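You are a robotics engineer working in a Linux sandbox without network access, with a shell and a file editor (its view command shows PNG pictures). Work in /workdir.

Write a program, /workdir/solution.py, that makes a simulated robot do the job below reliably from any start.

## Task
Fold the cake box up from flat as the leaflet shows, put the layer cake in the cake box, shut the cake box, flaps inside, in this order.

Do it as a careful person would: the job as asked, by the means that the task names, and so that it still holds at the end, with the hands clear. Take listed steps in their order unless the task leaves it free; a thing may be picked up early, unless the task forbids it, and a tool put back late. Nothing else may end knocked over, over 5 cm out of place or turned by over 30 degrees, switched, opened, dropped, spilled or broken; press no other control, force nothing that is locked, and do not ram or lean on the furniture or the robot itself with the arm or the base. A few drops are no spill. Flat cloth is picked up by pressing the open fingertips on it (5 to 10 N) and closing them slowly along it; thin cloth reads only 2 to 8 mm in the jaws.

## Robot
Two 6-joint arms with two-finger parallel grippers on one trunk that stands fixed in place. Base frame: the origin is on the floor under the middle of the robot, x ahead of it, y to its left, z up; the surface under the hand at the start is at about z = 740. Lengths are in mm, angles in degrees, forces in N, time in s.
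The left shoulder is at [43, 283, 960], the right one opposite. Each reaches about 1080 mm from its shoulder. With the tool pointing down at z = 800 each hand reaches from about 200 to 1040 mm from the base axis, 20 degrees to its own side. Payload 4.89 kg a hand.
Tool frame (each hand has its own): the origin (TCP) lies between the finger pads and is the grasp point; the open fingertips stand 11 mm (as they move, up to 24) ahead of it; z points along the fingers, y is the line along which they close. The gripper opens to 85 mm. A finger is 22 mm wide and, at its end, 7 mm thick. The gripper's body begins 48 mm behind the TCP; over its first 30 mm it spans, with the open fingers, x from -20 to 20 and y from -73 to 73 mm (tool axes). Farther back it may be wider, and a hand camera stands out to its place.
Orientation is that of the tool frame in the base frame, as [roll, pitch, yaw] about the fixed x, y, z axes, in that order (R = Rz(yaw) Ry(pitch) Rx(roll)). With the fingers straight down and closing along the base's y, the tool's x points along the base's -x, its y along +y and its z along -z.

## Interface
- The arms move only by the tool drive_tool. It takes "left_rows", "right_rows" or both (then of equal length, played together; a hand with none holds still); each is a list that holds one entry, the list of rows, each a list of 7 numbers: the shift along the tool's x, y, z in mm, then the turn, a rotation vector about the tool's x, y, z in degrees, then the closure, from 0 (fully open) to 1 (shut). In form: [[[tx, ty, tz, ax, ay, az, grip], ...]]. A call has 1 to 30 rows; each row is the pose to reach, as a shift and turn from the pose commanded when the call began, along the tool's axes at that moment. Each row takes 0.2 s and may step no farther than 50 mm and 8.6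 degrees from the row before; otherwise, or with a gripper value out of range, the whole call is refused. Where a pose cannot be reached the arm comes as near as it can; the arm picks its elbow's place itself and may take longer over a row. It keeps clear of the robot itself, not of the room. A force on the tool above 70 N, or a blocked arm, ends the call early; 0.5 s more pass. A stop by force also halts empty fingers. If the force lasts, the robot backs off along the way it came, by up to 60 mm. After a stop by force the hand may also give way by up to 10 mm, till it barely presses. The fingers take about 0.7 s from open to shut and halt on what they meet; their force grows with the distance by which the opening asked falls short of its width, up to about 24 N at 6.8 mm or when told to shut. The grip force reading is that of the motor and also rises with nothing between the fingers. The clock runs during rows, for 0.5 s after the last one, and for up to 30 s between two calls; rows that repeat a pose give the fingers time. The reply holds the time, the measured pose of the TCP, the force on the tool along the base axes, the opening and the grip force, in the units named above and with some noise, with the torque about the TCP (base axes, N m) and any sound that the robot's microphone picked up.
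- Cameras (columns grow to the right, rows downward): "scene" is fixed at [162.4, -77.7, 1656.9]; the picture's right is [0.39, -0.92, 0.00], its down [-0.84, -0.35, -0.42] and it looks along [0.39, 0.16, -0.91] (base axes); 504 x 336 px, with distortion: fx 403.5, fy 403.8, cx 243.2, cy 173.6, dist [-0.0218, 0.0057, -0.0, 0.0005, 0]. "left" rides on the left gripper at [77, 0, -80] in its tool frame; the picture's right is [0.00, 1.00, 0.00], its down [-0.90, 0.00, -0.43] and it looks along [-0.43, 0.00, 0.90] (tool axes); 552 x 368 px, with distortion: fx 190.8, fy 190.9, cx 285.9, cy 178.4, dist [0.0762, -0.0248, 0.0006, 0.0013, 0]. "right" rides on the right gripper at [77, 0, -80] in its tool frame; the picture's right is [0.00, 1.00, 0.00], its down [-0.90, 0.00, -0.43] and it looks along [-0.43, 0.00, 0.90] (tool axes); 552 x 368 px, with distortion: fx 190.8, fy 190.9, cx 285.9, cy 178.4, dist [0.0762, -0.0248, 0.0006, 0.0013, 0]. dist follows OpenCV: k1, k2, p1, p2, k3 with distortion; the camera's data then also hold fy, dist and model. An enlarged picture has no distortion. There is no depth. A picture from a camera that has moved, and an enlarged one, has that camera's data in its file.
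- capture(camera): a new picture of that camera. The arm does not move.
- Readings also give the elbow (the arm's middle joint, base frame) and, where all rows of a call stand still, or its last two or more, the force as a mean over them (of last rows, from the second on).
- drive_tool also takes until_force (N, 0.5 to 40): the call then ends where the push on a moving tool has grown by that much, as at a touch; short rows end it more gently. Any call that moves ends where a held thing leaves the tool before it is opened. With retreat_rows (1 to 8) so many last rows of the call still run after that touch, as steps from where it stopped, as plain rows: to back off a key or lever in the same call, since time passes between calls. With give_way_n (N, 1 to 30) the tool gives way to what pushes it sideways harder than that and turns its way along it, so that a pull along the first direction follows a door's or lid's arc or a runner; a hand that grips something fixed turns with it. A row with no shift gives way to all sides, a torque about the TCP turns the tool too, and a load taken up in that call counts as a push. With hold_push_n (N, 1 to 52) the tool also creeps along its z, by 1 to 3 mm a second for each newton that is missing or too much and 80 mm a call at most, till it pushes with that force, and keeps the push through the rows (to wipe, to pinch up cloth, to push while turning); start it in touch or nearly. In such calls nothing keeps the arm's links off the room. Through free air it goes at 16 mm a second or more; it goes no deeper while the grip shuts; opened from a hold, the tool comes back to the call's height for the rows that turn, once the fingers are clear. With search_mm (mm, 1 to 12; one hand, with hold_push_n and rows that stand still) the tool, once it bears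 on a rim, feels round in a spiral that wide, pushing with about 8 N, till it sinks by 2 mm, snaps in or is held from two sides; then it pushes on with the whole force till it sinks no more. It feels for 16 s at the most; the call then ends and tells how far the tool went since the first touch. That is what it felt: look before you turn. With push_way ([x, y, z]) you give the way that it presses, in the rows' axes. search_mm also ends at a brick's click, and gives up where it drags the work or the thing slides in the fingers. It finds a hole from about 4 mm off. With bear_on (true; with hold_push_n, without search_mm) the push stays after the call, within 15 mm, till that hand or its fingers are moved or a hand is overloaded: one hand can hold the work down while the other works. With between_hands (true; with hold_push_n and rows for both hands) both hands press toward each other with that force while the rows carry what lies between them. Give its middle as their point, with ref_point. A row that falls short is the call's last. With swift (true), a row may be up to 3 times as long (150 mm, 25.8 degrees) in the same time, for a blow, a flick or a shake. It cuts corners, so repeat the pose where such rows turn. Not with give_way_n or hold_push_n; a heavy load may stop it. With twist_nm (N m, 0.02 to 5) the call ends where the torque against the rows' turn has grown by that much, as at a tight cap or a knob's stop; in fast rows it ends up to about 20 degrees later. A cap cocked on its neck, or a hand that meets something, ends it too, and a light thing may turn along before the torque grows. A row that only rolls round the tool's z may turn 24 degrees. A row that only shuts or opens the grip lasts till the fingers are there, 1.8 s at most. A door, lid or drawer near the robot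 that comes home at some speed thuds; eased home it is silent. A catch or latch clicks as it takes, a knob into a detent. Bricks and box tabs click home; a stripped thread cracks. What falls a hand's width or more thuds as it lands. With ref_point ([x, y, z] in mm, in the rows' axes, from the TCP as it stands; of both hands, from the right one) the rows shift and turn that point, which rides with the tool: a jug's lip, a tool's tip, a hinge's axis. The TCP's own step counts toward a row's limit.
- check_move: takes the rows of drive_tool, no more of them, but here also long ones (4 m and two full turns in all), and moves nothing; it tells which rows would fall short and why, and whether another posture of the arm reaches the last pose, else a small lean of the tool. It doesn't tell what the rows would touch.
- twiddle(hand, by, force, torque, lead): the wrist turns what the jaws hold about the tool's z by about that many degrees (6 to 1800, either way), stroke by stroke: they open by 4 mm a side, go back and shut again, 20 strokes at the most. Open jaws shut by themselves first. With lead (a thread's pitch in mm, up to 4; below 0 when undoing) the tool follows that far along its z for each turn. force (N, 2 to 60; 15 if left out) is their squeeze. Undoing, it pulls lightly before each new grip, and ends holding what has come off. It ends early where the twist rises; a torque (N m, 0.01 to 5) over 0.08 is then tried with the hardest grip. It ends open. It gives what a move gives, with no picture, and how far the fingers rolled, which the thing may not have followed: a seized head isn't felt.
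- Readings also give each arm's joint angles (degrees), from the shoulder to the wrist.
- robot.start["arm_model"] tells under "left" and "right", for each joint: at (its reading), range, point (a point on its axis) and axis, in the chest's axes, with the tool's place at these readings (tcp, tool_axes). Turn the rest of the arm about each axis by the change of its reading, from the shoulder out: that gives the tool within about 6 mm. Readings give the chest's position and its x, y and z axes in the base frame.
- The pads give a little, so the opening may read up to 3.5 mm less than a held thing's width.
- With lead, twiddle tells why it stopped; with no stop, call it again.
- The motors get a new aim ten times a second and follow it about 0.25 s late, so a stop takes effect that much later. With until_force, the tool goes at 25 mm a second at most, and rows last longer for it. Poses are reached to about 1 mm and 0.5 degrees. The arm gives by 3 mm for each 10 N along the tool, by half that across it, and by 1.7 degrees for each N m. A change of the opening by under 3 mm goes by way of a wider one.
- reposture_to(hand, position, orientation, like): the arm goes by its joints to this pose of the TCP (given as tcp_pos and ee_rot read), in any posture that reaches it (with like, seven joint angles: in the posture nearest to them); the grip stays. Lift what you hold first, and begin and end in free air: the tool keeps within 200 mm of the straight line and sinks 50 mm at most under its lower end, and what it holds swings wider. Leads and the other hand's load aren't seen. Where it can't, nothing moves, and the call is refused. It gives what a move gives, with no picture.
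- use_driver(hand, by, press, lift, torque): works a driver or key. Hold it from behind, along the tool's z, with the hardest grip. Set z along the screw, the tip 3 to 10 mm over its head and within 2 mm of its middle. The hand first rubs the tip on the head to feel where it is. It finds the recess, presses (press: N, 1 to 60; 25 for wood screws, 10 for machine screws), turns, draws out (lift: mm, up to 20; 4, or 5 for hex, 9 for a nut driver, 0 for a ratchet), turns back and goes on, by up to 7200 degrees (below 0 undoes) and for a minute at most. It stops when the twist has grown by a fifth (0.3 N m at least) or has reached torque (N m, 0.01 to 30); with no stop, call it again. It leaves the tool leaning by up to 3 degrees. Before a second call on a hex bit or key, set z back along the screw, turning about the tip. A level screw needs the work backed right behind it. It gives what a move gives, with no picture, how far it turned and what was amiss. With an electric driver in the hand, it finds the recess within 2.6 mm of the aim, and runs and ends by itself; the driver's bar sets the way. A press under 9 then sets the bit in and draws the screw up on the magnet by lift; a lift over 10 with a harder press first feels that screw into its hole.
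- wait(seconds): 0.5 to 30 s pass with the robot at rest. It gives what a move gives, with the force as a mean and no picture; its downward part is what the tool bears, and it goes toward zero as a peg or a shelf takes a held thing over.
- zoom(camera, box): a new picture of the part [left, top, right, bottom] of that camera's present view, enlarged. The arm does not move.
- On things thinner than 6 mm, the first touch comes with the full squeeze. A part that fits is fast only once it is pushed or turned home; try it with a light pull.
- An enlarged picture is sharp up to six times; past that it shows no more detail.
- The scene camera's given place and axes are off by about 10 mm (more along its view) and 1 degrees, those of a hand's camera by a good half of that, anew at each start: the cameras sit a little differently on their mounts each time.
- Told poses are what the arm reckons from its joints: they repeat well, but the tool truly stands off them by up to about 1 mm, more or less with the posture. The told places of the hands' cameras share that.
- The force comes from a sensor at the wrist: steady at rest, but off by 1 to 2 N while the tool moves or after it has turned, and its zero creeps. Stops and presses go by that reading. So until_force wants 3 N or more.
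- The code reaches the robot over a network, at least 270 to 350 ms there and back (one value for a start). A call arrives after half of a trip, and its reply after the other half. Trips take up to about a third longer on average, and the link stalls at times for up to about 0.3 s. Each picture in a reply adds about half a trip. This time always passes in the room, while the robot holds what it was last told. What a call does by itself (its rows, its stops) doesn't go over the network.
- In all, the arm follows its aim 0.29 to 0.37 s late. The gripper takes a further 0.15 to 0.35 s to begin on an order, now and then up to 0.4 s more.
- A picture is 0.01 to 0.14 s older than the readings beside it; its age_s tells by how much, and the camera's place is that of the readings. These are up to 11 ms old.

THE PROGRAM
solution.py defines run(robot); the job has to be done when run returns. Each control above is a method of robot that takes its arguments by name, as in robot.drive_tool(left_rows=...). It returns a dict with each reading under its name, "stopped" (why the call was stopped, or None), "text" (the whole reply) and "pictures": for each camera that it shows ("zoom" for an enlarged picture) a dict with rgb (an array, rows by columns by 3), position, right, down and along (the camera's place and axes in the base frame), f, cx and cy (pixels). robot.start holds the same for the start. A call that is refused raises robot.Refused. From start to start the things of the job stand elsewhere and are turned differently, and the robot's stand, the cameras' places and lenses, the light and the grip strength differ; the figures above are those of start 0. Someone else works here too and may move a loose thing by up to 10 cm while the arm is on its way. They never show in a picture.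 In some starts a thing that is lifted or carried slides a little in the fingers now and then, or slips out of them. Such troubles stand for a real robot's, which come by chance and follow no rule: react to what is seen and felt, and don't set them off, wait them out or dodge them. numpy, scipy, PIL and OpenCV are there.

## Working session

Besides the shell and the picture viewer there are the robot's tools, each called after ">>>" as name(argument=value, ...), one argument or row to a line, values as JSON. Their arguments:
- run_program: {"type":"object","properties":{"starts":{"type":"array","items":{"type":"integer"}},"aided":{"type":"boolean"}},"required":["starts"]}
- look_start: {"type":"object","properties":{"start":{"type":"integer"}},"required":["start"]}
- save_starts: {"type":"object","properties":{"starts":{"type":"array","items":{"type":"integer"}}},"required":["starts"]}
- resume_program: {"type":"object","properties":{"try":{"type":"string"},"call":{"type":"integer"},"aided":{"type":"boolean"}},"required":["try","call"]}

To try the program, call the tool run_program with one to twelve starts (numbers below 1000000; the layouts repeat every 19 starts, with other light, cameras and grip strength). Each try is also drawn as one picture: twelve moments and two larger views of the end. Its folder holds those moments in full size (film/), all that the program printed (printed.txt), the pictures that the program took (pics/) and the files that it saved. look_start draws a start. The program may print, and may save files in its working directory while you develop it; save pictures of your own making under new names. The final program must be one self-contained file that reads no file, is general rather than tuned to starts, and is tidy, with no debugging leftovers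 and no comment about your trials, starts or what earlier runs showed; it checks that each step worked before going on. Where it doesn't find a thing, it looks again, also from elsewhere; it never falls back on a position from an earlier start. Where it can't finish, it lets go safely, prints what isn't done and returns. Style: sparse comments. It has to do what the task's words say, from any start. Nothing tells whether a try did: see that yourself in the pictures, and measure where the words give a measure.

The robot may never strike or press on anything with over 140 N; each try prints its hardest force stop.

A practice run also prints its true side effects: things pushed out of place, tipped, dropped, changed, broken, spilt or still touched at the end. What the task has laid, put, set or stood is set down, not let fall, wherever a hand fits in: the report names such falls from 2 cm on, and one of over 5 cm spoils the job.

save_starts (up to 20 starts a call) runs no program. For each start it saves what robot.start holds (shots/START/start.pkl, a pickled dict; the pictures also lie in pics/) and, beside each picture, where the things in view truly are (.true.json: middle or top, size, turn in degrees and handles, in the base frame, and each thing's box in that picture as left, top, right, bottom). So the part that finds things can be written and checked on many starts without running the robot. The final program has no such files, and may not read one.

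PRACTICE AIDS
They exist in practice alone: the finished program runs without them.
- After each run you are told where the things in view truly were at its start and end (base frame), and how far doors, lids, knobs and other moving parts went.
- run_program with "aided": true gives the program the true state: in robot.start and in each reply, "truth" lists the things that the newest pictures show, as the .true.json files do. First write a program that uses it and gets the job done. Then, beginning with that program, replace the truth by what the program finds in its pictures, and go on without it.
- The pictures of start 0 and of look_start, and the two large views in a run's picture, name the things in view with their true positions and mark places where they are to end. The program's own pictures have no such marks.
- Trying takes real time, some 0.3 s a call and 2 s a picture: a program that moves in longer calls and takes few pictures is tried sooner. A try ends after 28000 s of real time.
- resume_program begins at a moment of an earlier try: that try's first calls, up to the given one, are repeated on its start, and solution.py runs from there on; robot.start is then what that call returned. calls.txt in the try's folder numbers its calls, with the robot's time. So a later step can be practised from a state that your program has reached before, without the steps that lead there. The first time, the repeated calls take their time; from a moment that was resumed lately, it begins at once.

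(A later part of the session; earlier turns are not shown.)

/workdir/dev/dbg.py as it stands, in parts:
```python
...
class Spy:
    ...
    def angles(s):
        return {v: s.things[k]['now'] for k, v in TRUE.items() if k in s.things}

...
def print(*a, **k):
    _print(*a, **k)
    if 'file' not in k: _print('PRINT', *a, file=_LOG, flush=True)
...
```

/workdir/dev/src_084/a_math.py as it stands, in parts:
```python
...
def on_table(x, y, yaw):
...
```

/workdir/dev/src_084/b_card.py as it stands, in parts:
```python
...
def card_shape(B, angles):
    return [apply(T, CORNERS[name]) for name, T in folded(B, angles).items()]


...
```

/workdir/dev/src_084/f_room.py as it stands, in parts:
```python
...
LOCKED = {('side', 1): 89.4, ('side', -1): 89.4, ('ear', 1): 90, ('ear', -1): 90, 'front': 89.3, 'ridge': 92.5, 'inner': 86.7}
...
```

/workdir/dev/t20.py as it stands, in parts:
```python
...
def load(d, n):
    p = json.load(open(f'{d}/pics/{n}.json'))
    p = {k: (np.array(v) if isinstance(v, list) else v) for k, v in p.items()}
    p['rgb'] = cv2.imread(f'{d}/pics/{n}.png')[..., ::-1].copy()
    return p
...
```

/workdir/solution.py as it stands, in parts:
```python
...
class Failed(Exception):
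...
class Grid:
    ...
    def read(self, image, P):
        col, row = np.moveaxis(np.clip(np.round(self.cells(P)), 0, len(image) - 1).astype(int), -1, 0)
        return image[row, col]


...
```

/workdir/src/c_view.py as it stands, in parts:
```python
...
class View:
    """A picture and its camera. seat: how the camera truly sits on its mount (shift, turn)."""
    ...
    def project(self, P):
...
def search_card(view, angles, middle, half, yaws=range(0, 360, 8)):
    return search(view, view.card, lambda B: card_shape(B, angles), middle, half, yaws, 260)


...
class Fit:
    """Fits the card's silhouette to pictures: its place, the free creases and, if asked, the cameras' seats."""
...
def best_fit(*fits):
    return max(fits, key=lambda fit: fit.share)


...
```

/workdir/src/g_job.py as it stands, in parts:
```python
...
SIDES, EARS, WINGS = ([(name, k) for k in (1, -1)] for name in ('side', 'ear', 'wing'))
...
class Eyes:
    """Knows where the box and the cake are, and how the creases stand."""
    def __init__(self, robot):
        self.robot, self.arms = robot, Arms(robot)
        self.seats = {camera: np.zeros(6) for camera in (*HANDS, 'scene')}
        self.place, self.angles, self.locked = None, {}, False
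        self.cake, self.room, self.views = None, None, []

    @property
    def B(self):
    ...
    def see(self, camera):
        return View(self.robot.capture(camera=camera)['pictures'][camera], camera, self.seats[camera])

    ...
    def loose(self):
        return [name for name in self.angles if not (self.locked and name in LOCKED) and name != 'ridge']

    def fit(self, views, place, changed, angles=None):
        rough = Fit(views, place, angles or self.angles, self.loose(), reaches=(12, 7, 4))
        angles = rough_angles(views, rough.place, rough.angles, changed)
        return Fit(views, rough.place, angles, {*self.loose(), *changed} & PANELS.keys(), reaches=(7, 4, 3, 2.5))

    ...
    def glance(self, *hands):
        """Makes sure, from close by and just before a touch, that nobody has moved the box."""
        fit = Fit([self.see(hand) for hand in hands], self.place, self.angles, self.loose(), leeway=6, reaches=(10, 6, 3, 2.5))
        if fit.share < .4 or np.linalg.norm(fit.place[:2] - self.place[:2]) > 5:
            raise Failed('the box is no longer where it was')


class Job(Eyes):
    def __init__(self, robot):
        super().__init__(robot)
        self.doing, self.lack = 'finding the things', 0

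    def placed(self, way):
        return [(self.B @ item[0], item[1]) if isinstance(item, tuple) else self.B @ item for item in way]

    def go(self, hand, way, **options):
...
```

View /workdir/dev/m2333.png

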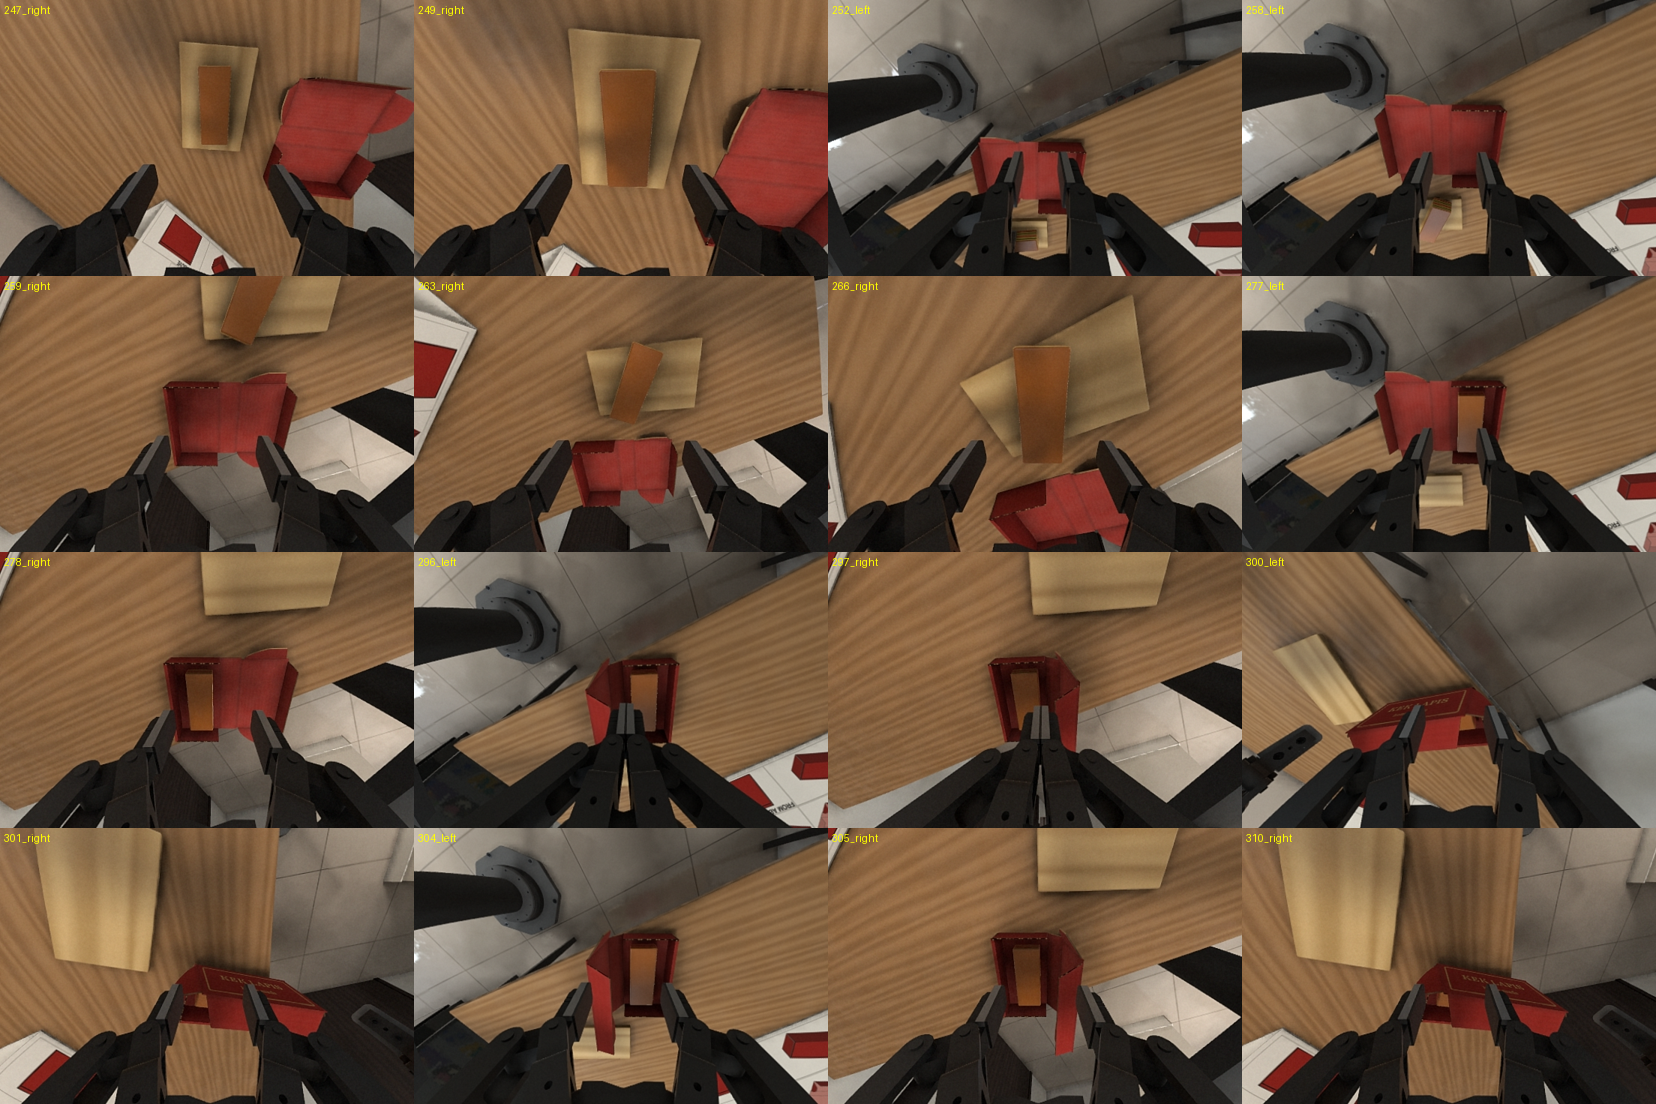

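```bash
cd /workdir; ls runs/084_start2323/pics/*.png | sed 's/.*\///' | tail -22 | tr '\n' ' '; echo; cat > dev/t30.py <<'E'
import sys,os; sys.path.insert(0,'/workdir/dev')
from t20 import *
np.set_printoptions(precision=1,suppress=True)
def go(d, end, seq):
    names=sorted(n[:-4] for n in os.listdir(d+'/pics') if n.endswith('png') and not n.startswith('000'))
    by={int(n[:3]):n for n in names}
    start=[View(load(d,'000_'+c),c,np.zeros(6)) for c in ('scene','left','right')]
    place=max((search_card(v,{},(600,100),500) for v in start),key=first)[1]
    views=[View(load(d,n),n[4:],np.zeros(6)) for n in names[:6]]
    f=Fit(views,search_card(views[2],{},place,120,place[2]+np.arange(-24,25,4))[1],{},calibrate=True); seats=f.seats
    V=lambda n:[View(load(d,by[k]),by[k][4:],seats[by[k][4:]]) for k in (n,n+1)]
    e=Eyes.__new__(Eyes); e.locked=True; e.angles={**LOCKED,**dict.fromkeys(WINGS,44),'flap':80}; e.place=np.array(end,float)
    show=lambda f:f"{f.place} sh{f.share:.2f} n{len(f.error)} "+' '.join(f'{k if isinstance(k,str) else k[0][0]+str(k[1])}={f.angles[k]:.0f}' for k in f.angles if k not in LOCKED)
    for kind,n in seq:
        vs=V(n)
        if kind=='creased': e.angles.update({'back': 38, 'lid': 35, **dict.fromkeys(WINGS, 36)})
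        if kind=='glance':
            f=Fit(vs,e.place,e.angles,e.loose(),leeway=6,reaches=(10,6,3,2.5)); print('  glance',n,show(f),'d',np.linalg.norm((f.place-e.place)[:2]).round(1))
            OUT.append((vs,f))
        else:
            ch={'flat':[], 'creased':['back','lid'],'look':['back','lid','flap',*WINGS]}[kind]
            f=e.fit(vs,e.place,ch)
            if f.share<.85: f=best_fit(f,e.fit(vs,e.place,ch,f.angles))
            if np.linalg.norm((f.place-e.place)[:2])>5: f=best_fit(f,e.fit(vs,f.place,ch))
            e.place,e.angles=f.place,f.angles; print(kind,n,show(f))
OUT=[]
if __name__=='__main__':
    go('runs/084_start2333',(719,121,111),[('flat',277),('creased',296),('glance',300),('look',304),('glance',309),('look',313),('glance',317)])
    ims=[]
    for vs,f in OUT[:2]:
        row=[]; k=0
        for v,m in zip(vs,f.matches):
            im=cv2.resize(np.uint8(np.clip(v.rgb[...,::-1]*1.4,0,255)),None,fx=2,fy=2)
            for P in card_shape(on_table(*f.place),f.angles): cv2.polylines(im,[np.int32(v.project(P)*2+.5)],True,(255,200,0),1)
            T=np.array(list(f.poses.values())); P=np.einsum('nij,nj->ni',T[m['panel'],:3,:3],m['flat'])+T[m['panel'],:3,3]
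            for uv,er in zip(v.project(P),f.error[k:k+len(P)]): cv2.circle(im,tuple(np.int32(uv*2+.5).tolist()),2,(0,255,0) if abs(er)<2 else (0,220,255) if er<90 else (255,0,255),-1)
            k+=len(P); row.append(im[250:650,200:950])
        ims.append(np.hstack(row))
    cv2.imwrite('pics/m.png',np.vstack(ims))
E
python3 dev/t30.py; echo; for f in runs/0[6-8]*/log.txt; do grep -A1 "^tuck_lid" $f | grep -o "d[0-9.]* sh[0-9.]*"; done | sort -k2 | awk '{printf "%s %s; ",$1,$2}'
```

```text
250_right.png 252_right.png 255_left.png 257_left.png 263_left.png 264_right.png 267_left.png 268_right.png 283_left.png 284_right.png 288_left.png 289_right.png 292_left.png 293_right.png 296_left.png 297_right.png 307_left.png 308_right.png 311_left.png 312_right.png 328_left.png 329_right.png 
flat 277 [715.1 118.4 107.4] sh0.99 n368 w1=45 w-1=46 flap=81
creased 296 [717.6 119.2 110. ] sh1.00 n417 w1=40 w-1=36 flap=81 back=49 lid=32
  glance 300 [719.5 113.3 110.9] sh0.77 n376 w1=40 w-1=38 flap=77 back=48 lid=38 d 6.2
look 304 [717.7 119.3 110.1] sh0.98 n393 w1=32 w-1=33 flap=72 back=50 lid=31
  glance 309 [719.7 113.1 110.8] sh0.81 n356 w1=32 w-1=35 flap=70 back=47 lid=37 d 6.5
look 313 [717.9 119.2 110.1] sh0.99 n370 w1=36 w-1=34 flap=72 back=50 lid=31
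  glance 317 [718.7 115.3 110.6] sh0.85 n376 w1=36 w-1=39 flap=71 back=47 lid=37 d 4.0

d2.1 sh0.74; d1.3 sh0.79; d0.6 sh0.80; d2.3 sh0.80; d2.6 sh0.81; d1.6 sh0.82; d2.5 sh0.82; d3.5 sh0.82; d1.0 sh0.83; d1.2 sh0.83; d1.7 sh0.83; d1.2 sh0.84; d1.4 sh0.84; d1.5 sh0.84; d1.8 sh0.84; d1.2 sh0.85; d1.4 sh0.85; d2.9 sh0.85; d3.4 sh0.85; d1.2 sh0.86; d1.3 sh0.86; d4.3 sh0.86; d3.3 sh0.87; d0.5 sh0.88; d3.9 sh0.88; d1.2 sh0.89; d2.3 sh0.89; d1.3 sh0.90; d1.4 sh0.90; d2.3 sh0.90; d2.7 sh0.90; d2.8 sh0.90; d0.7 sh0.91; d1.4 sh0.91; d0.6 sh0.92; d0.7 sh0.92; d2.8 sh0.92; d1.9 sh0.93; d2.3 sh0.93; d1.6 sh0.94; d1.9 sh0.94; d0.4 sh0.95; d0.7 sh0.95; d1.4 sh0.95; d1.7 sh0.95; d3.2 sh0.97; d1.2 sh0.98; d1.3 sh0.98; 
```

View /workdir/pics/m.png

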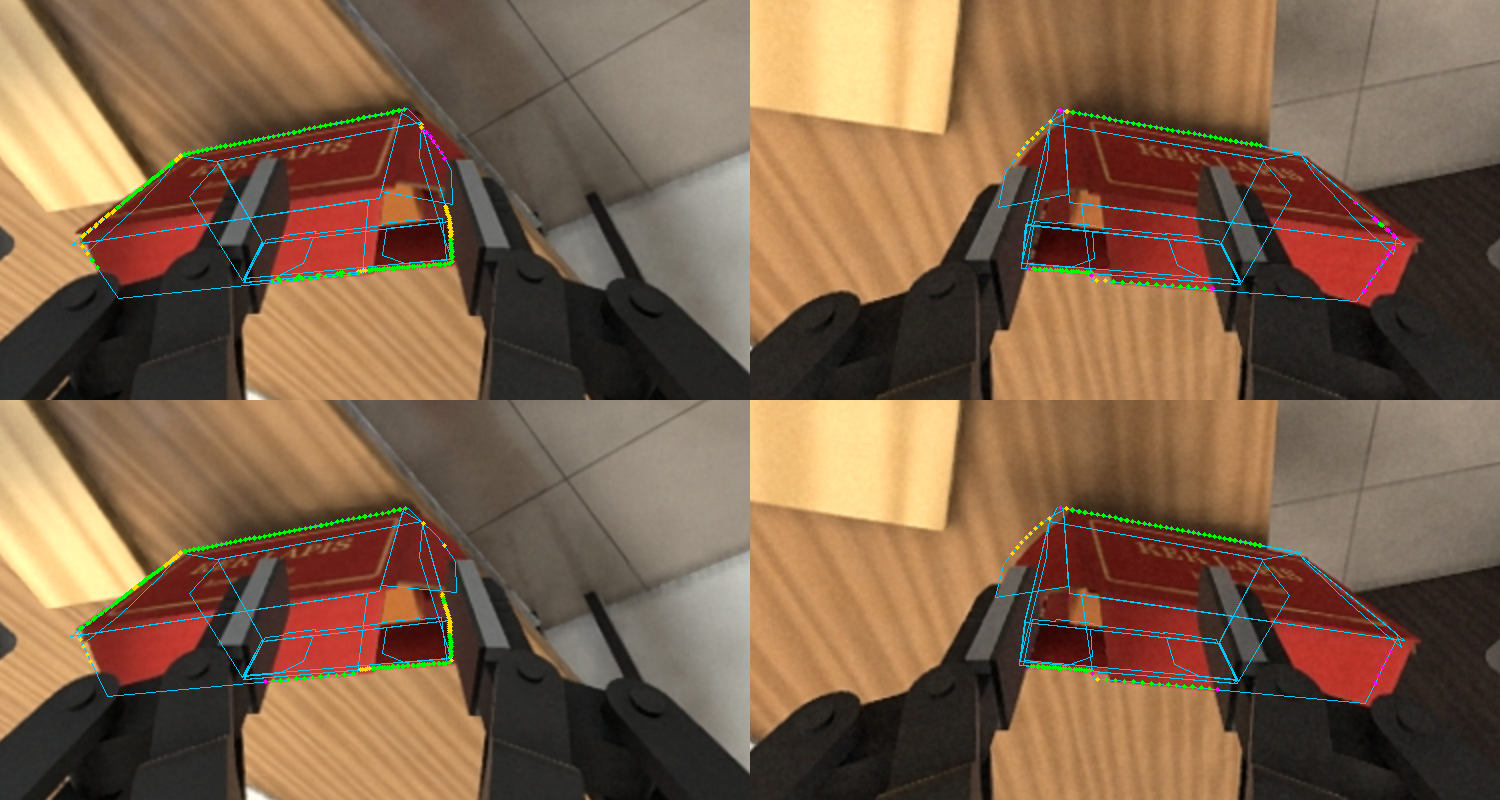

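```bash
cd /workdir; python3 - <<'E'
p='src/g_job.py'; s=open(p).read()
s=s.replace("        self.cake, self.room, self.views = None, None, []\n","        self.cake, self.room, self.views = None, None, []\n        self.alarms = 0\n")
old=s[s.index('        """Makes sure, from close by'):s.index("class Job(Eyes)")]
s=s.replace(old,'''        """Makes sure, from close by and just before a touch, that nobody has moved the box.
        So close a view can mislead: each alarm widens the limit, lest a false one come again and again."""
        fit = Fit([self.see(hand) for hand in hands], self.place, self.angles, self.loose(), leeway=6, reaches=(10, 6, 3, 2.5))
        if fit.share < .4 or np.linalg.norm(fit.place[:2] - self.place[:2]) > 5.5 + 3 * self.alarms:
            self.alarms += 1
            raise Failed('the box seems to have moved')


''')
open(p,'w').write(s)
E
diff -r dev/src_084 src; dev/build.sh dbg.py && python3 dev/fake.py 19 | tail -4; dev/build.sh; cp solution.py dev/solution_085.py; grep -c -i -E "truth|pickle|open\(|debug" solution.py
```

```text
diff -r dev/src_084/g_job.py src/g_job.py
20a21
>         self.alarms = 0
112c113,114
<         """Makes sure, from close by and just before a touch, that nobody has moved the box."""
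---
>         """Makes sure, from close by and just before a touch, that nobody has moved the box.
>         So close a view can mislead: each alarm widens the limit, lest a false one come again and again."""
114,115c116,118
<         if fit.share < .4 or np.linalg.norm(fit.place[:2] - self.place[:2]) > 5:
<             raise Failed('the box is no longer where it was')
---
>         if fit.share < .4 or np.linalg.norm(fit.place[:2] - self.place[:2]) > 5.5 + 3 * self.alarms:
>             self.alarms += 1
>             raise Failed('the box seems to have moved')
PRINT The box is folded up and shut, with the cake in it.
before wait 
end #252 t442 
 10.944340705871582
0
```

>>> run_program(
  starts=[2341,2342,2343,2345,2346,2347,2350,2351,2352,2353,2355,2357],
)

```text
start 2341: the program ran to its end; ended at 527 s after 280 calls; force stops 0; side effects: none; picture: runs/085_start2341/film.png
truly, at the start (base frame, mm): cake box middle [503.0, 224.0, 741.0], turned -149.0 degrees; layer cake middle [541.0, -186.0, 767.0], turned 53.0 degrees; cake box inside top [504.0, 223.0, 742.0], turned -149.0 degrees; cake board middle [541.0, -186.0, 746.0], turned 49.0 degrees; cake box left front ear middle [560.0, 346.0, 741.0], turned to -0.0 degrees (shut 90.0, open 0.0); cake box inner wall middle [442.0, 324.0, 741.0], turned to -0.0 degrees (shut 90.0, open 0.0); cake box wall top middle [454.0, 305.0, 741.0], turned to -0.0 degrees (shut 90.0, open 0.0); cake box right lid wing middle [488.0, 51.0, 741.0], turned to 0.0 degrees (shut 90.0, open 0.0); cake box front wall middle [466.0, 285.0, 741.0], turned to -0.0 degrees (shut 90.0, open 0.0); cake box lid flap middle [607.0, 53.0, 741.0], turned to 0.0 degrees (shut 90.0, open 0.0); cake box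 left side middle [599.0, 282.0, 741.0], turned to -0.0 degrees (shut 90.0, open 0.0); cake box lid middle [574.0, 107.0, 741.0], turned to 0.0 degrees (shut 90.0, open 0.0); cake box right front ear middle [369.0, 230.0, 741.0], turned to -0.0 degrees (shut 90.0, open 0.0); box leaflet middle [802.0, 284.0, 873.0], turned -88.0 degrees; cake box back wall middle [540.0, 164.0, 741.0], turned to 0.0 degrees (shut 90.0, open 0.0); cake box right side middle [407.0, 166.0, 741.0], turned to -0.0 degrees (shut 90.0, open 0.0)
truly, at the end (base frame, mm): cake box inside top [537.0, 103.0, 742.0], turned 118.0 degrees; cake box lid middle [536.0, 103.0, 783.0], turned to 89.3 degrees (shut 90.0, open 0.0); cake box left lid wing middle [580.0, 26.0, 767.0], turned to 87.4 degrees (shut 90.0, open 0.0); cake box right lid wing middle [497.0, 182.0, 767.0], turned to 87.4 degrees (shut 90.0, open 0.0); cake box left side middle [581.0, 23.0, 762.0], turned to 89.4 degrees (shut 90.0, open 0.0); cake box right side middle [496.0, 184.0, 762.0], turned to 89.4 degrees (shut 90.0, open 0.0); cake box wall top middle [580.0, 126.0, 783.0], turned to 92.0 degrees (shut 90.0, open 0.0); cake box back wall middle [495.0, 81.0, 762.0], turned to 91.2 degrees (shut 90.0, open 0.0); cake box inner wall middle [578.0, 125.0, 762.0], turned to 87.0 degrees (shut 90.0, open 0.0); cake box front wall middle [582.0, 127.0, 762.0], turned to 89.3 degrees (shut 90.0, open 0.0); cake board middle [541.0, -186.0, 746.0], turned 49.0 degrees; box leaflet middle [802.0, 284.0, 873.0], turned -88.0 degrees
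truly, parts that move: cake box left front ear turns from 90 (shut) to 0 (open) degrees: -0 at the start, -46.7 to 145 on the way, 89.5 at the end; cake box inner wall turns from 90 (shut) to 0 (open) degrees: -0 at the start, -0 to 147.5 on the way, 87 at the end; cake box wall top turns from 90 (shut) to 0 (open) degrees: -0 at the start, -0 to 95.2 on the way, 92 at the end; cake box right lid wing turns from 90 (shut) to 0 (open) degrees: 0 at the start, 0 to 97.3 on the way, 87.4 at the end; cake box front wall turns from 90 (shut) to 0 (open) degrees: -0 at the start, -0.1 to 90.9 on the way, 89.3 at the end; cake box lid flap turns from 90 (shut) to 0 (open) degrees: 0 at the start, 0 to 154.5 on the way, 91.2 at the end; cake box left side turns from 90 (shut) to 0 (open) degrees: -0 at the start, -0 to 156.1 on the way, 89.4 at the end; cake box lid turns from 90 (shut) to 0 (open) degrees: 0 at the start, 0 to 98 on the way, 89.3 at the end
The box is folded up and shut, with the cake in it.

start 2342: the program ran to its end; ended at 508 s after 273 calls; force stops 0; side effects: none; picture: runs/085_start2342/film.png
truly, at the start (base frame, mm): cake box middle [430.0, 112.0, 741.0], turned -49.0 degrees; layer cake middle [423.0, -150.0, 767.0], turned -45.0 degrees; cake box inside top [431.0, 113.0, 742.0], turned -49.0 degrees; cake box lid flap middle [581.0, 244.0, 741.0], turned to 0.0 degrees (shut 90.0, open 0.0); cake box lid middle [533.0, 203.0, 741.0], turned to 0.0 degrees (shut 90.0, open 0.0); cake box left lid wing middle [468.0, 282.0, 741.0], turned to 0.0 degrees (shut 90.0, open 0.0); cake box right lid wing middle [603.0, 127.0, 741.0], turned to 0.0 degrees (shut 90.0, open 0.0); box leaflet middle [774.0, 17.0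, 873.0], turned -100.0 degrees; cake box back wall middle [483.0, 159.0, 741.0], turned to 0.0 degrees (shut 90.0, open 0.0); cake board middle [423.0, -150.0, 746.0], turned -49.0 degrees; cake box right front ear middle [447.0, -21.0, 741.0], turned to -0.0 degrees (shut 90.0, open 0.0); cake box right side middle [503.0, 28.0, 741.0], turned to -0.0 degrees (shut 90.0, open 0.0); cake box left side middle [356.0, 197.0, 741.0], turned to -0.0 degrees (shut 90.0, open 0.0)
truly, at the end (base frame, mm): cake box inside top [543.0, 272.0, 742.0], turned 92.0 degrees; cake box lid middle [541.0, 272.0, 783.0], turned to 90.0 degrees (shut 90.0, open 0.0); cake box right lid wing middle [540.0, 360.0, 768.0], turned to 87.3 degrees (shut 90.0, open 0.0); cake box left lid wing middle [547.0, 184.0, 768.0], turned to 87.3 degrees (shut 90.0, open 0.0); cake box right side middle [540.0, 363.0, 762.0], turned to 89.0 degrees (shut 90.0, open 0.0); cake box left side middle [548.0, 181.0, 762.0], turned to 89.0 degrees (shut 90.0, open 0.0); cake box wall top middle [592.0, 274.0, 783.0], turned to 88.0 degrees (shut 90.0, open 0.0); cake box back wall middle [495.0, 270.0, 762.0], turned to 90.0 degrees (shut 90.0, open 0.0); cake box inner wall middle [589.0, 274.0, 762.0], turned to 91.0 degrees (shut 90.0, open 0.0); cake box front wall middle [594.0, 274.0, 762.0], turned to 89.3 degrees (shut 90.0, open 0.0); box leaflet middle [774.0, 17.0, 873.0], turned -100.0 degrees
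truly, parts that move: cake box lid flap turns from 90 (shut) to 0 (open) degrees: 0 at the start, 0 to 153.7 on the way, 90.2 at the end; cake box lid turns from 90 (shut) to 0 (open) degrees: 0 at the start, 0 to 100.3 on the way, 90 at the end; cake box left lid wing turns from 90 (shut) to 0 (open) degrees: 0 at the start, 0 to 100.4 on the way, 87.3 at the end; cake box right lid wing turns from 90 (shut) to 0 (open) degrees: 0 at the start, 0 to 98.6 on the way, 87.3 at the end; cake box back wall turns from 90 (shut) to 0 (open) degrees: 0 at the start, -0.9 to 92.1 on the way, 90 at the end; cake box right front ear turns from 90 (shut) to 0 (open) degrees: -0 at the start, -42.5 to 145.3 on the way, 89.5 at the end; cake box right side turns from 90 (shut) to 0 (open) degrees: -0 at the start, -0 to 155 on the way, 89 at the end; cake box left side turns from 90 (shut) to 0 (open) degrees: -0 at the start, -0 to 155.5 on the way, 89 at the end
The box is folded up and shut, with the cake in it.

start 2343: the program ran to its end; ended at 534 s after 278 calls; force stops 0; side effects: none; picture: runs/085_start2343/film.png
truly, at the start (base frame, mm): cake box middle [451.0, 128.0, 741.0], turned -10.0 degrees; layer cake middle [477.0, -171.0, 767.0], turned -24.0 degrees; cake box inside top [452.0, 129.0, 742.0], turned -10.0 degrees; cake box right lid wing middle [577.0, 248.0, 741.0], turned to 0.0 degrees (shut 90.0, open 0.0); cake box lid flap middle [487.0, 326.0, 741.0], turned to 0.0 degrees (shut 90.0, open 0.0); cake box lid middle [476.0, 264.0, 741.0], turned to 0.0 degrees (shut 90.0, open 0.0); cake box back wall middle [464.0, 198.0, 741.0], turned to 0.0 degrees (shut 90.0, open 0.0); cake box right side middle [562.0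, 108.0, 741.0], turned to -0.0 degrees (shut 90.0, open 0.0); cake box left lid wing middle [375.0, 285.0, 741.0], turned to 0.0 degrees (shut 90.0, open 0.0); cake board middle [477.0, -171.0, 746.0], turned -28.0 degrees; box leaflet middle [754.0, 38.0, 873.0], turned -103.0 degrees; cake box right front ear middle [548.0, 35.0, 741.0], turned to -0.0 degrees (shut 90.0, open 0.0); cake box inner wall middle [431.0, 13.0, 741.0], turned to -0.0 degrees (shut 90.0, open 0.0); cake box front wall middle [439.0, 59.0, 741.0], turned to -0.0 degrees (shut 90.0, open 0.0); cake box wall top middle [435.0, 36.0, 741.0], turned to -0.0 degrees (shut 90.0, open 0.0); cake box left side middle [341.0, 148.0, 741.0], turned to -0.0 degrees (shut 90.0, open 0.0)
truly, at the end (base frame, mm): cake box inside top [529.0, 265.0, 742.0], turned 92.0 degrees; cake box lid middle [528.0, 265.0, 782.0], turned to 89.5 degrees (shut 90.0, open 0.0); cake box right lid wing middle [526.0, 353.0, 767.0], turned to 87.3 degrees (shut 90.0, open 0.0); cake box left lid wing middle [534.0, 177.0, 767.0], turned to 87.3 degrees (shut 90.0, open 0.0); cake box right side middle [526.0, 356.0, 762.0], turned to 88.9 degrees (shut 90.0, open 0.0); cake box left side middle [534.0, 174.0, 762.0], turned to 88.9 degrees (shut 90.0, open 0.0); cake box wall top middle [578.0, 267.0, 783.0], turned to 85.1 degrees (shut 90.0, open 0.0); cake box back wall middle [481.0, 263.0, 762.0], turned to 91.2 degrees (shut 90.0, open 0.0); cake box inner wall middle [575.0, 267.0, 763.0], turned to 93.9 degrees (shut 90.0, open 0.0); cake box front wall middle [580.0, 267.0, 762.0], turned to 89.3 degrees (shut 90.0, open 0.0); box leaflet middle [754.0, 38.0, 873.0], turned -103.0 degrees
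truly, parts that move: cake box right lid wing turns from 90 (shut) to 0 (open) degrees: 0 at the start, 0 to 100.1 on the way, 87.3 at the end; cake box lid flap turns from 90 (shut) to 0 (open) degrees: 0 at the start, 0 to 154.6 on the way, 91 at the end; cake box lid turns from 90 (shut) to 0 (open) degrees: 0 at the start, 0 to 93.2 on the way, 89.5 at the end; cake box back wall turns from 90 (shut) to 0 (open) degrees: 0 at the start, -0.9 to 92.1 on the way, 91.2 at the end; cake box right side turns from 90 (shut) to 0 (open) degrees: -0 at the start, -0 to 154.5 on the way, 88.9 at the end; cake box left lid wing turns from 90 (shut) to 0 (open) degrees: 0 at the start, 0 to 100 on the way, 87.3 at the end; cake box right front ear turns from 90 (shut) to 0 (open) degrees: -0 at the start, -41.4 to 142 on the way, 89.5 at the end; cake box inner wall turns from 90 (shut) to 0 (open) degrees: -0 at the start, -0 to 147.6 on the way, 93.9 at the end
The box is folded up and shut, with the cake in it.

start 2345: the program ran to its end; ended at 492 s after 274 calls; force stops 0; side effects: none; picture: runs/085_start2345/film.png
truly, at the start (base frame, mm): cake box middle [437.0, 212.0, 741.0], turned -157.0 degrees; layer cake middle [516.0, -201.0, 767.0], turned -50.0 degrees; cake box inside top [437.0, 211.0, 742.0], turned -157.0 degrees; cake box left front ear middle [511.0, 324.0, 741.0], turned to -0.0 degrees (shut 90.0, open 0.0); cake box inner wall middle [392.0, 320.0, 741.0], turned to -0.0 degrees (shut 90.0, open 0.0); cake box wall top middle [400.0, 299.0, 741.0], turned to -0.0 degrees (shut 90.0, open 0.0); cake box front wall middle [410.0, 278.0, 741.0], turned to -0.0 degrees (shut 90.0, open 0.0); cake box left side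 middle [540.0, 256.0, 741.0], turned to -0.0 degrees (shut 90.0, open 0.0); box leaflet middle [712.0, 268.0, 873.0], turned -76.0 degrees; cake box right front ear middle [305.0, 237.0, 741.0], turned to -0.0 degrees (shut 90.0, open 0.0); cake box back wall middle [464.0, 147.0, 741.0], turned to 0.0 degrees (shut 90.0, open 0.0); cake board middle [516.0, -201.0, 746.0], turned -54.0 degrees; cake box right side middle [334.0, 169.0, 741.0], turned to -0.0 degrees (shut 90.0, open 0.0); cake box lid flap middle [515.0, 27.0, 741.0], turned to 0.0 degrees (shut 90.0, open 0.0); cake box left lid wing middle [586.0, 123.0, 741.0], turned to 0.0 degrees (shut 90.0, open 0.0); cake box lid middle [490.0, 85.0, 741.0], turned to 0.0 degrees (shut 90.0, open 0.0)
truly, at the end (base frame, mm): cake box inside top [461.0, 84.0, 742.0], turned 93.0 degrees; cake box lid middle [459.0, 84.0, 782.0], turned to 89.6 degrees (shut 90.0, open 0.0); cake box left lid wing middle [466.0, -4.0, 767.0], turned to 87.3 degrees (shut 90.0, open 0.0); cake box right lid wing middle [457.0, 172.0, 767.0], turned to 87.3 degrees (shut 90.0, open 0.0); cake box left side middle [466.0, -7.0, 762.0], turned to 88.9 degrees (shut 90.0, open 0.0); cake box right side middle [457.0, 176.0, 762.0], turned to 88.9 degrees (shut 90.0, open 0.0); cake box wall top middle [509.0, 87.0, 783.0], turned to 86.1 degrees (shut 90.0, open 0.0); cake box back wall middle [413.0, 82.0, 762.0], turned to 91.2 degrees (shut 90.0, open 0.0); cake box inner wall middle [506.0, 87.0, 763.0], turned to 92.9 degrees (shut 90.0, open 0.0); cake box front wall middle [512.0, 87.0, 762.0], turned to 89.3 degrees (shut 90.0, open 0.0); cake board middle [516.0, -201.0, 746.0], turned -54.0 degrees; box leaflet middle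 [712.0, 268.0, 873.0], turned -76.0 degrees
truly, parts that move: cake box left front ear turns from 90 (shut) to 0 (open) degrees: -0 at the start, -48 to 147.5 on the way, 89.5 at the end; cake box inner wall turns from 90 (shut) to 0 (open) degrees: -0 at the start, -0 to 147.7 on the way, 92.9 at the end; cake box wall top turns from 90 (shut) to 0 (open) degrees: -0 at the start, -0 to 88.3 on the way, 86.1 at the end; cake box front wall turns from 90 (shut) to 0 (open) degrees: -0 at the start, -0.1 to 90.6 on the way, 89.3 at the end; cake box left side turns from 90 (shut) to 0 (open) degrees: -0 at the start, -0 to 156.1 on the way, 88.9 at the end; cake box right front ear turns from 90 (shut) to 0 (open) degrees: -0 at the start, -47.4 to 143.8 on the way, 89.5 at the end; cake box back wall turns from 90 (shut) to 0 (open) degrees: 0 at the start, -0.9 to 92.1 on the way, 91.2 at the end; cake box right side turns from 90 (shut) to 0 (open) degrees: -0 at the start, -0 to 156.2 on the way, 88.9 at the end
The box is folded up and shut, with the cake in it.

start 2346: the program ran to its end; ended at 551 s after 288 calls; force stops 0; side effects: none; picture: runs/085_start2346/film.png
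truly, at the start (base frame, mm): cake box middle [369.0, 84.0, 741.0], turned -12.0 degrees; layer cake middle [383.0, -264.0, 767.0], turned -54.0 degrees; cake box inside top [369.0, 85.0, 742.0], turned -12.0 degrees; box leaflet middle [659.0, 187.0, 873.0], turned -92.0 degrees; cake board middle [383.0, -264.0, 746.0], turned -58.0 degrees; cake box right front ear middle [462.0, -13.0, 741.0], turned to -0.0 degrees (shut 90.0, open 0.0); cake box right lid wing middle [499.0, 199.0, 741.0], turned to 0.0 degrees (shut 90.0, open 0.0); cake box inner wall middle [344.0, -31.0, 741.0], turned to -0.0 degrees (shut 90.0, open 0.0); cake box right side middle [478.0, 60.0, 741.0], turned to -0.0 degrees (shut 90.0, open 0.0); cake box wall top middle [349.0, -8.0, 741.0], turned to -0.0 degrees (shut 90.0, open 0.0); cake box front wall middle [354.0, 14.0, 741.0], turned to -0.0 degrees (shut 90.0, open 0.0); cake box lid flap middle [411.0, 280.0, 741.0], turned to 0.0 degrees (shut 90.0, open 0.0); cake box lid middle [398.0, 218.0, 741.0], turned to 0.0 degrees (shut 90.0, open 0.0); cake box back wall middle [384.0, 153.0, 741.0], turned to 0.0 degrees (shut 90.0, open 0.0); cake box left front ear middle [244.0, 35.0, 741.0], turned to -0.0 degrees (shut 90.0, open 0.0)
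truly, at the end (base frame, mm): cake box inside top [475.0, 59.0, 742.0], turned 100.0 degrees; cake box lid middle [473.0, 59.0, 782.0], turned to 90.7 degrees (shut 90.0, open 0.0); cake box left lid wing middle [492.0, -27.0, 767.0], turned to 87.4 degrees (shut 90.0, open 0.0); cake box right lid wing middle [460.0, 146.0, 767.0], turned to 87.4 degrees (shut 90.0, open 0.0); cake box left side middle [493.0, -30.0, 762.0], turned to 89.4 degrees (shut 90.0, open 0.0); cake box right side middle [460.0, 149.0, 762.0], turned to 89.4 degrees (shut 90.0, open 0.0); cake box wall top middle [523.0, 68.0, 783.0], turned to 92.5 degrees (shut 90.0, open 0.0); cake box back wall middle [428.0, 51.0, 762.0], turned to 90.3 degrees (shut 90.0, open 0.0); cake box inner wall middle [521.0, 68.0, 762.0], turned to 86.5 degrees (shut 90.0, open 0.0); cake box front wall middle [526.0, 69.0, 762.0], turned to 89.3 degrees (shut 90.0, open 0.0); box leaflet middle [660.0, 187.0, 873.0], turned -91.0 degrees; cake board middle [383.0, -264.0, 746.0], turned -58.0 degrees
truly, parts that move: cake box right front ear turns from 90 (shut) to 0 (open) degrees: -0 at the start, -49.5 to 145.8 on the way, 89.5 at the end; cake box right lid wing turns from 90 (shut) to 0 (open) degrees: 0 at the start, 0 to 95.3 on the way, 87.4 at the end; cake box inner wall turns from 90 (shut) to 0 (open) degrees: -0 at the start, -0 to 148.7 on the way, 86.5 at the end; cake box right side turns from 90 (shut) to 0 (open) degrees: -0 at the start, -0 to 156.7 on the way, 89.4 at the end; cake box wall top turns from 90 (shut) to 0 (open) degrees: -0 at the start, -0 to 94.6 on the way, 92.5 at the end; cake box front wall turns from 90 (shut) to 0 (open) degrees: -0 at the start, -0.1 to 90.7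 on the way, 89.3 at the end; cake box lid flap turns from 90 (shut) to 0 (open) degrees: 0 at the start, 0 to 153.2 on the way, 89.6 at the end; cake box lid turns from 90 (shut) to 0 (open) degrees: 0 at the start, -0.1 to 98 on the way, 90.7 at the end
The box is folded up and shut, with the cake in it.

start 2347: the program ran to its end; ended at 577 s after 312 calls; force stops 0; side effects: none; picture: runs/085_start2347/film.png
truly, at the start (base frame, mm): cake box middle [529.0, 203.0, 741.0], turned -8.0 degrees; layer cake middle [505.0, -196.0, 767.0], turned -21.0 degrees; cake box inside top [529.0, 204.0, 742.0], turned -8.0 degrees; cake board middle [505.0, -196.0, 746.0], turned -25.0 degrees; cake box right lid wing middle [650.0, 328.0, 741.0], turned to 0.0 degrees (shut 90.0, open 0.0); box leaflet middle [793.0, 139.0, 873.0], turned -94.0 degrees; cake box lid middle [548.0, 340.0, 741.0], turned to 0.0 degrees (shut 90.0, open 0.0); cake box lid flap middle [556.0, 402.0, 741.0], turned to 0.0 degrees (shut 90.0, open 0.0); cake box right front ear middle [630.0, 115.0, 741.0], turned to -0.0 degrees (shut 90.0, open 0.0); cake box back wall middle [539.0, 273.0, 741.0], turned to 0.0 degrees (shut 90.0, open 0.0); cake box inner wall middle [513.0, 87.0, 741.0], turned to -0.0 degrees (shut 90.0, open 0.0); cake box right side middle [640.0, 188.0, 741.0], turned to -0.0 degrees (shut 90.0, open 0.0); cake box wall top middle [516.0, 110.0, 741.0], turned to -0.0 degrees (shut 90.0, open 0.0); cake box left lid wing middle [447.0, 356.0, 741.0], turned to 0.0 degrees (shut 90.0, open 0.0); cake box front wall middle [520.0, 133.0, 741.0], turned to -0.0 degrees (shut 90.0, open 0.0); cake box left side middle [418.0, 218.0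, 741.0], turned to -0.0 degrees (shut 90.0, open 0.0)
truly, at the end (base frame, mm): cake box inside top [499.0, 72.0, 742.0], turned 92.0 degrees; cake box lid middle [498.0, 72.0, 782.0], turned to 90.2 degrees (shut 90.0, open 0.0); cake box right lid wing middle [496.0, 160.0, 767.0], turned to 87.4 degrees (shut 90.0, open 0.0); cake box left lid wing middle [504.0, -16.0, 767.0], turned to 87.4 degrees (shut 90.0, open 0.0); cake box right side middle [497.0, 163.0, 762.0], turned to 89.3 degrees (shut 90.0, open 0.0); cake box left side middle [505.0, -20.0, 762.0], turned to 89.3 degrees (shut 90.0, open 0.0); cake box wall top middle [548.0, 74.0, 783.0], turned to 91.8 degrees (shut 90.0, open 0.0); cake box back wall middle [451.0, 70.0, 762.0], turned to 90.8 degrees (shut 90.0, open 0.0); cake box inner wall middle [545.0, 74.0, 762.0], turned to 87.2 degrees (shut 90.0, open 0.0); cake box front wall middle [550.0, 74.0, 762.0], turned to 89.3 degrees (shut 90.0, open 0.0); cake board middle [505.0, -196.0, 746.0], turned -25.0 degrees; box leaflet middle [793.0, 139.0, 873.0], turned -94.0 degrees
truly, parts that move: cake box right lid wing turns from 90 (shut) to 0 (open) degrees: 0 at the start, 0 to 100.2 on the way, 87.4 at the end; cake box lid turns from 90 (shut) to 0 (open) degrees: 0 at the start, 0 to 96.3 on the way, 90.2 at the end; cake box lid flap turns from 90 (shut) to 0 (open) degrees: 0 at the start, -3.8 to 157.8 on the way, 90.2 at the end; cake box right front ear turns from 90 (shut) to 0 (open) degrees: -0 at the start, -44.2 to 138.8 on the way, 89.5 at the end; cake box back wall turns from 90 (shut) to 0 (open) degrees: 0 at the start, -0.9 to 92.1 on the way, 90.8 at the end; cake box inner wall turns from 90 (shut) to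 0 (open) degrees: -0 at the start, -0 to 148.6 on the way, 87.2 at the end; cake box right side turns from 90 (shut) to 0 (open) degrees: -0 at the start, -0 to 155.4 on the way, 89.3 at the end; cake box wall top turns from 90 (shut) to 0 (open) degrees: -0 at the start, -0 to 94.1 on the way, 91.8 at the end
The box is folded up and shut, with the cake in it.

start 2350: the program ran to its end; ended at 642 s after 324 calls; force stops 0; side effects: none; picture: runs/085_start2350/film.png
truly, at the start (base frame, mm): cake box middle [779.0, 71.0, 741.0], turned -141.0 degrees; layer cake middle [625.0, -81.0, 767.0], turned -49.0 degrees; cake box inside top [780.0, 70.0, 742.0], turned -141.0 degrees; cake box inner wall middle [706.0, 162.0, 741.0], turned to -0.0 degrees (shut 90.0, open 0.0); cake box wall top middle [720.0, 144.0, 741.0], turned to -0.0 degrees (shut 90.0, open 0.0); cake board middle [625.0, -81.0, 746.0], turned -53.0 degrees; cake box front wall middle [735.0, 126.0, 741.0], turned to -0.0 degrees (shut 90.0, open 0.0); cake box right front ear middle [646.0, 59.0, 741.0], turned to -0.0 degrees (shut 90.0, open 0.0); cake box left front ear middle [819.0, 199.0, 741.0], turned to -0.0 degrees (shut 90.0, open 0.0); cake box right side middle [692.0, 1.0, 741.0], turned to -0.0 degrees (shut 90.0, open 0.0); cake box right lid wing middle [788.0, -102.0, 741.0], turned to 0.0 degrees (shut 90.0, open 0.0); cake box left side middle [866.0, 142.0, 741.0], turned to -0.0 degrees (shut 90.0, open 0.0)
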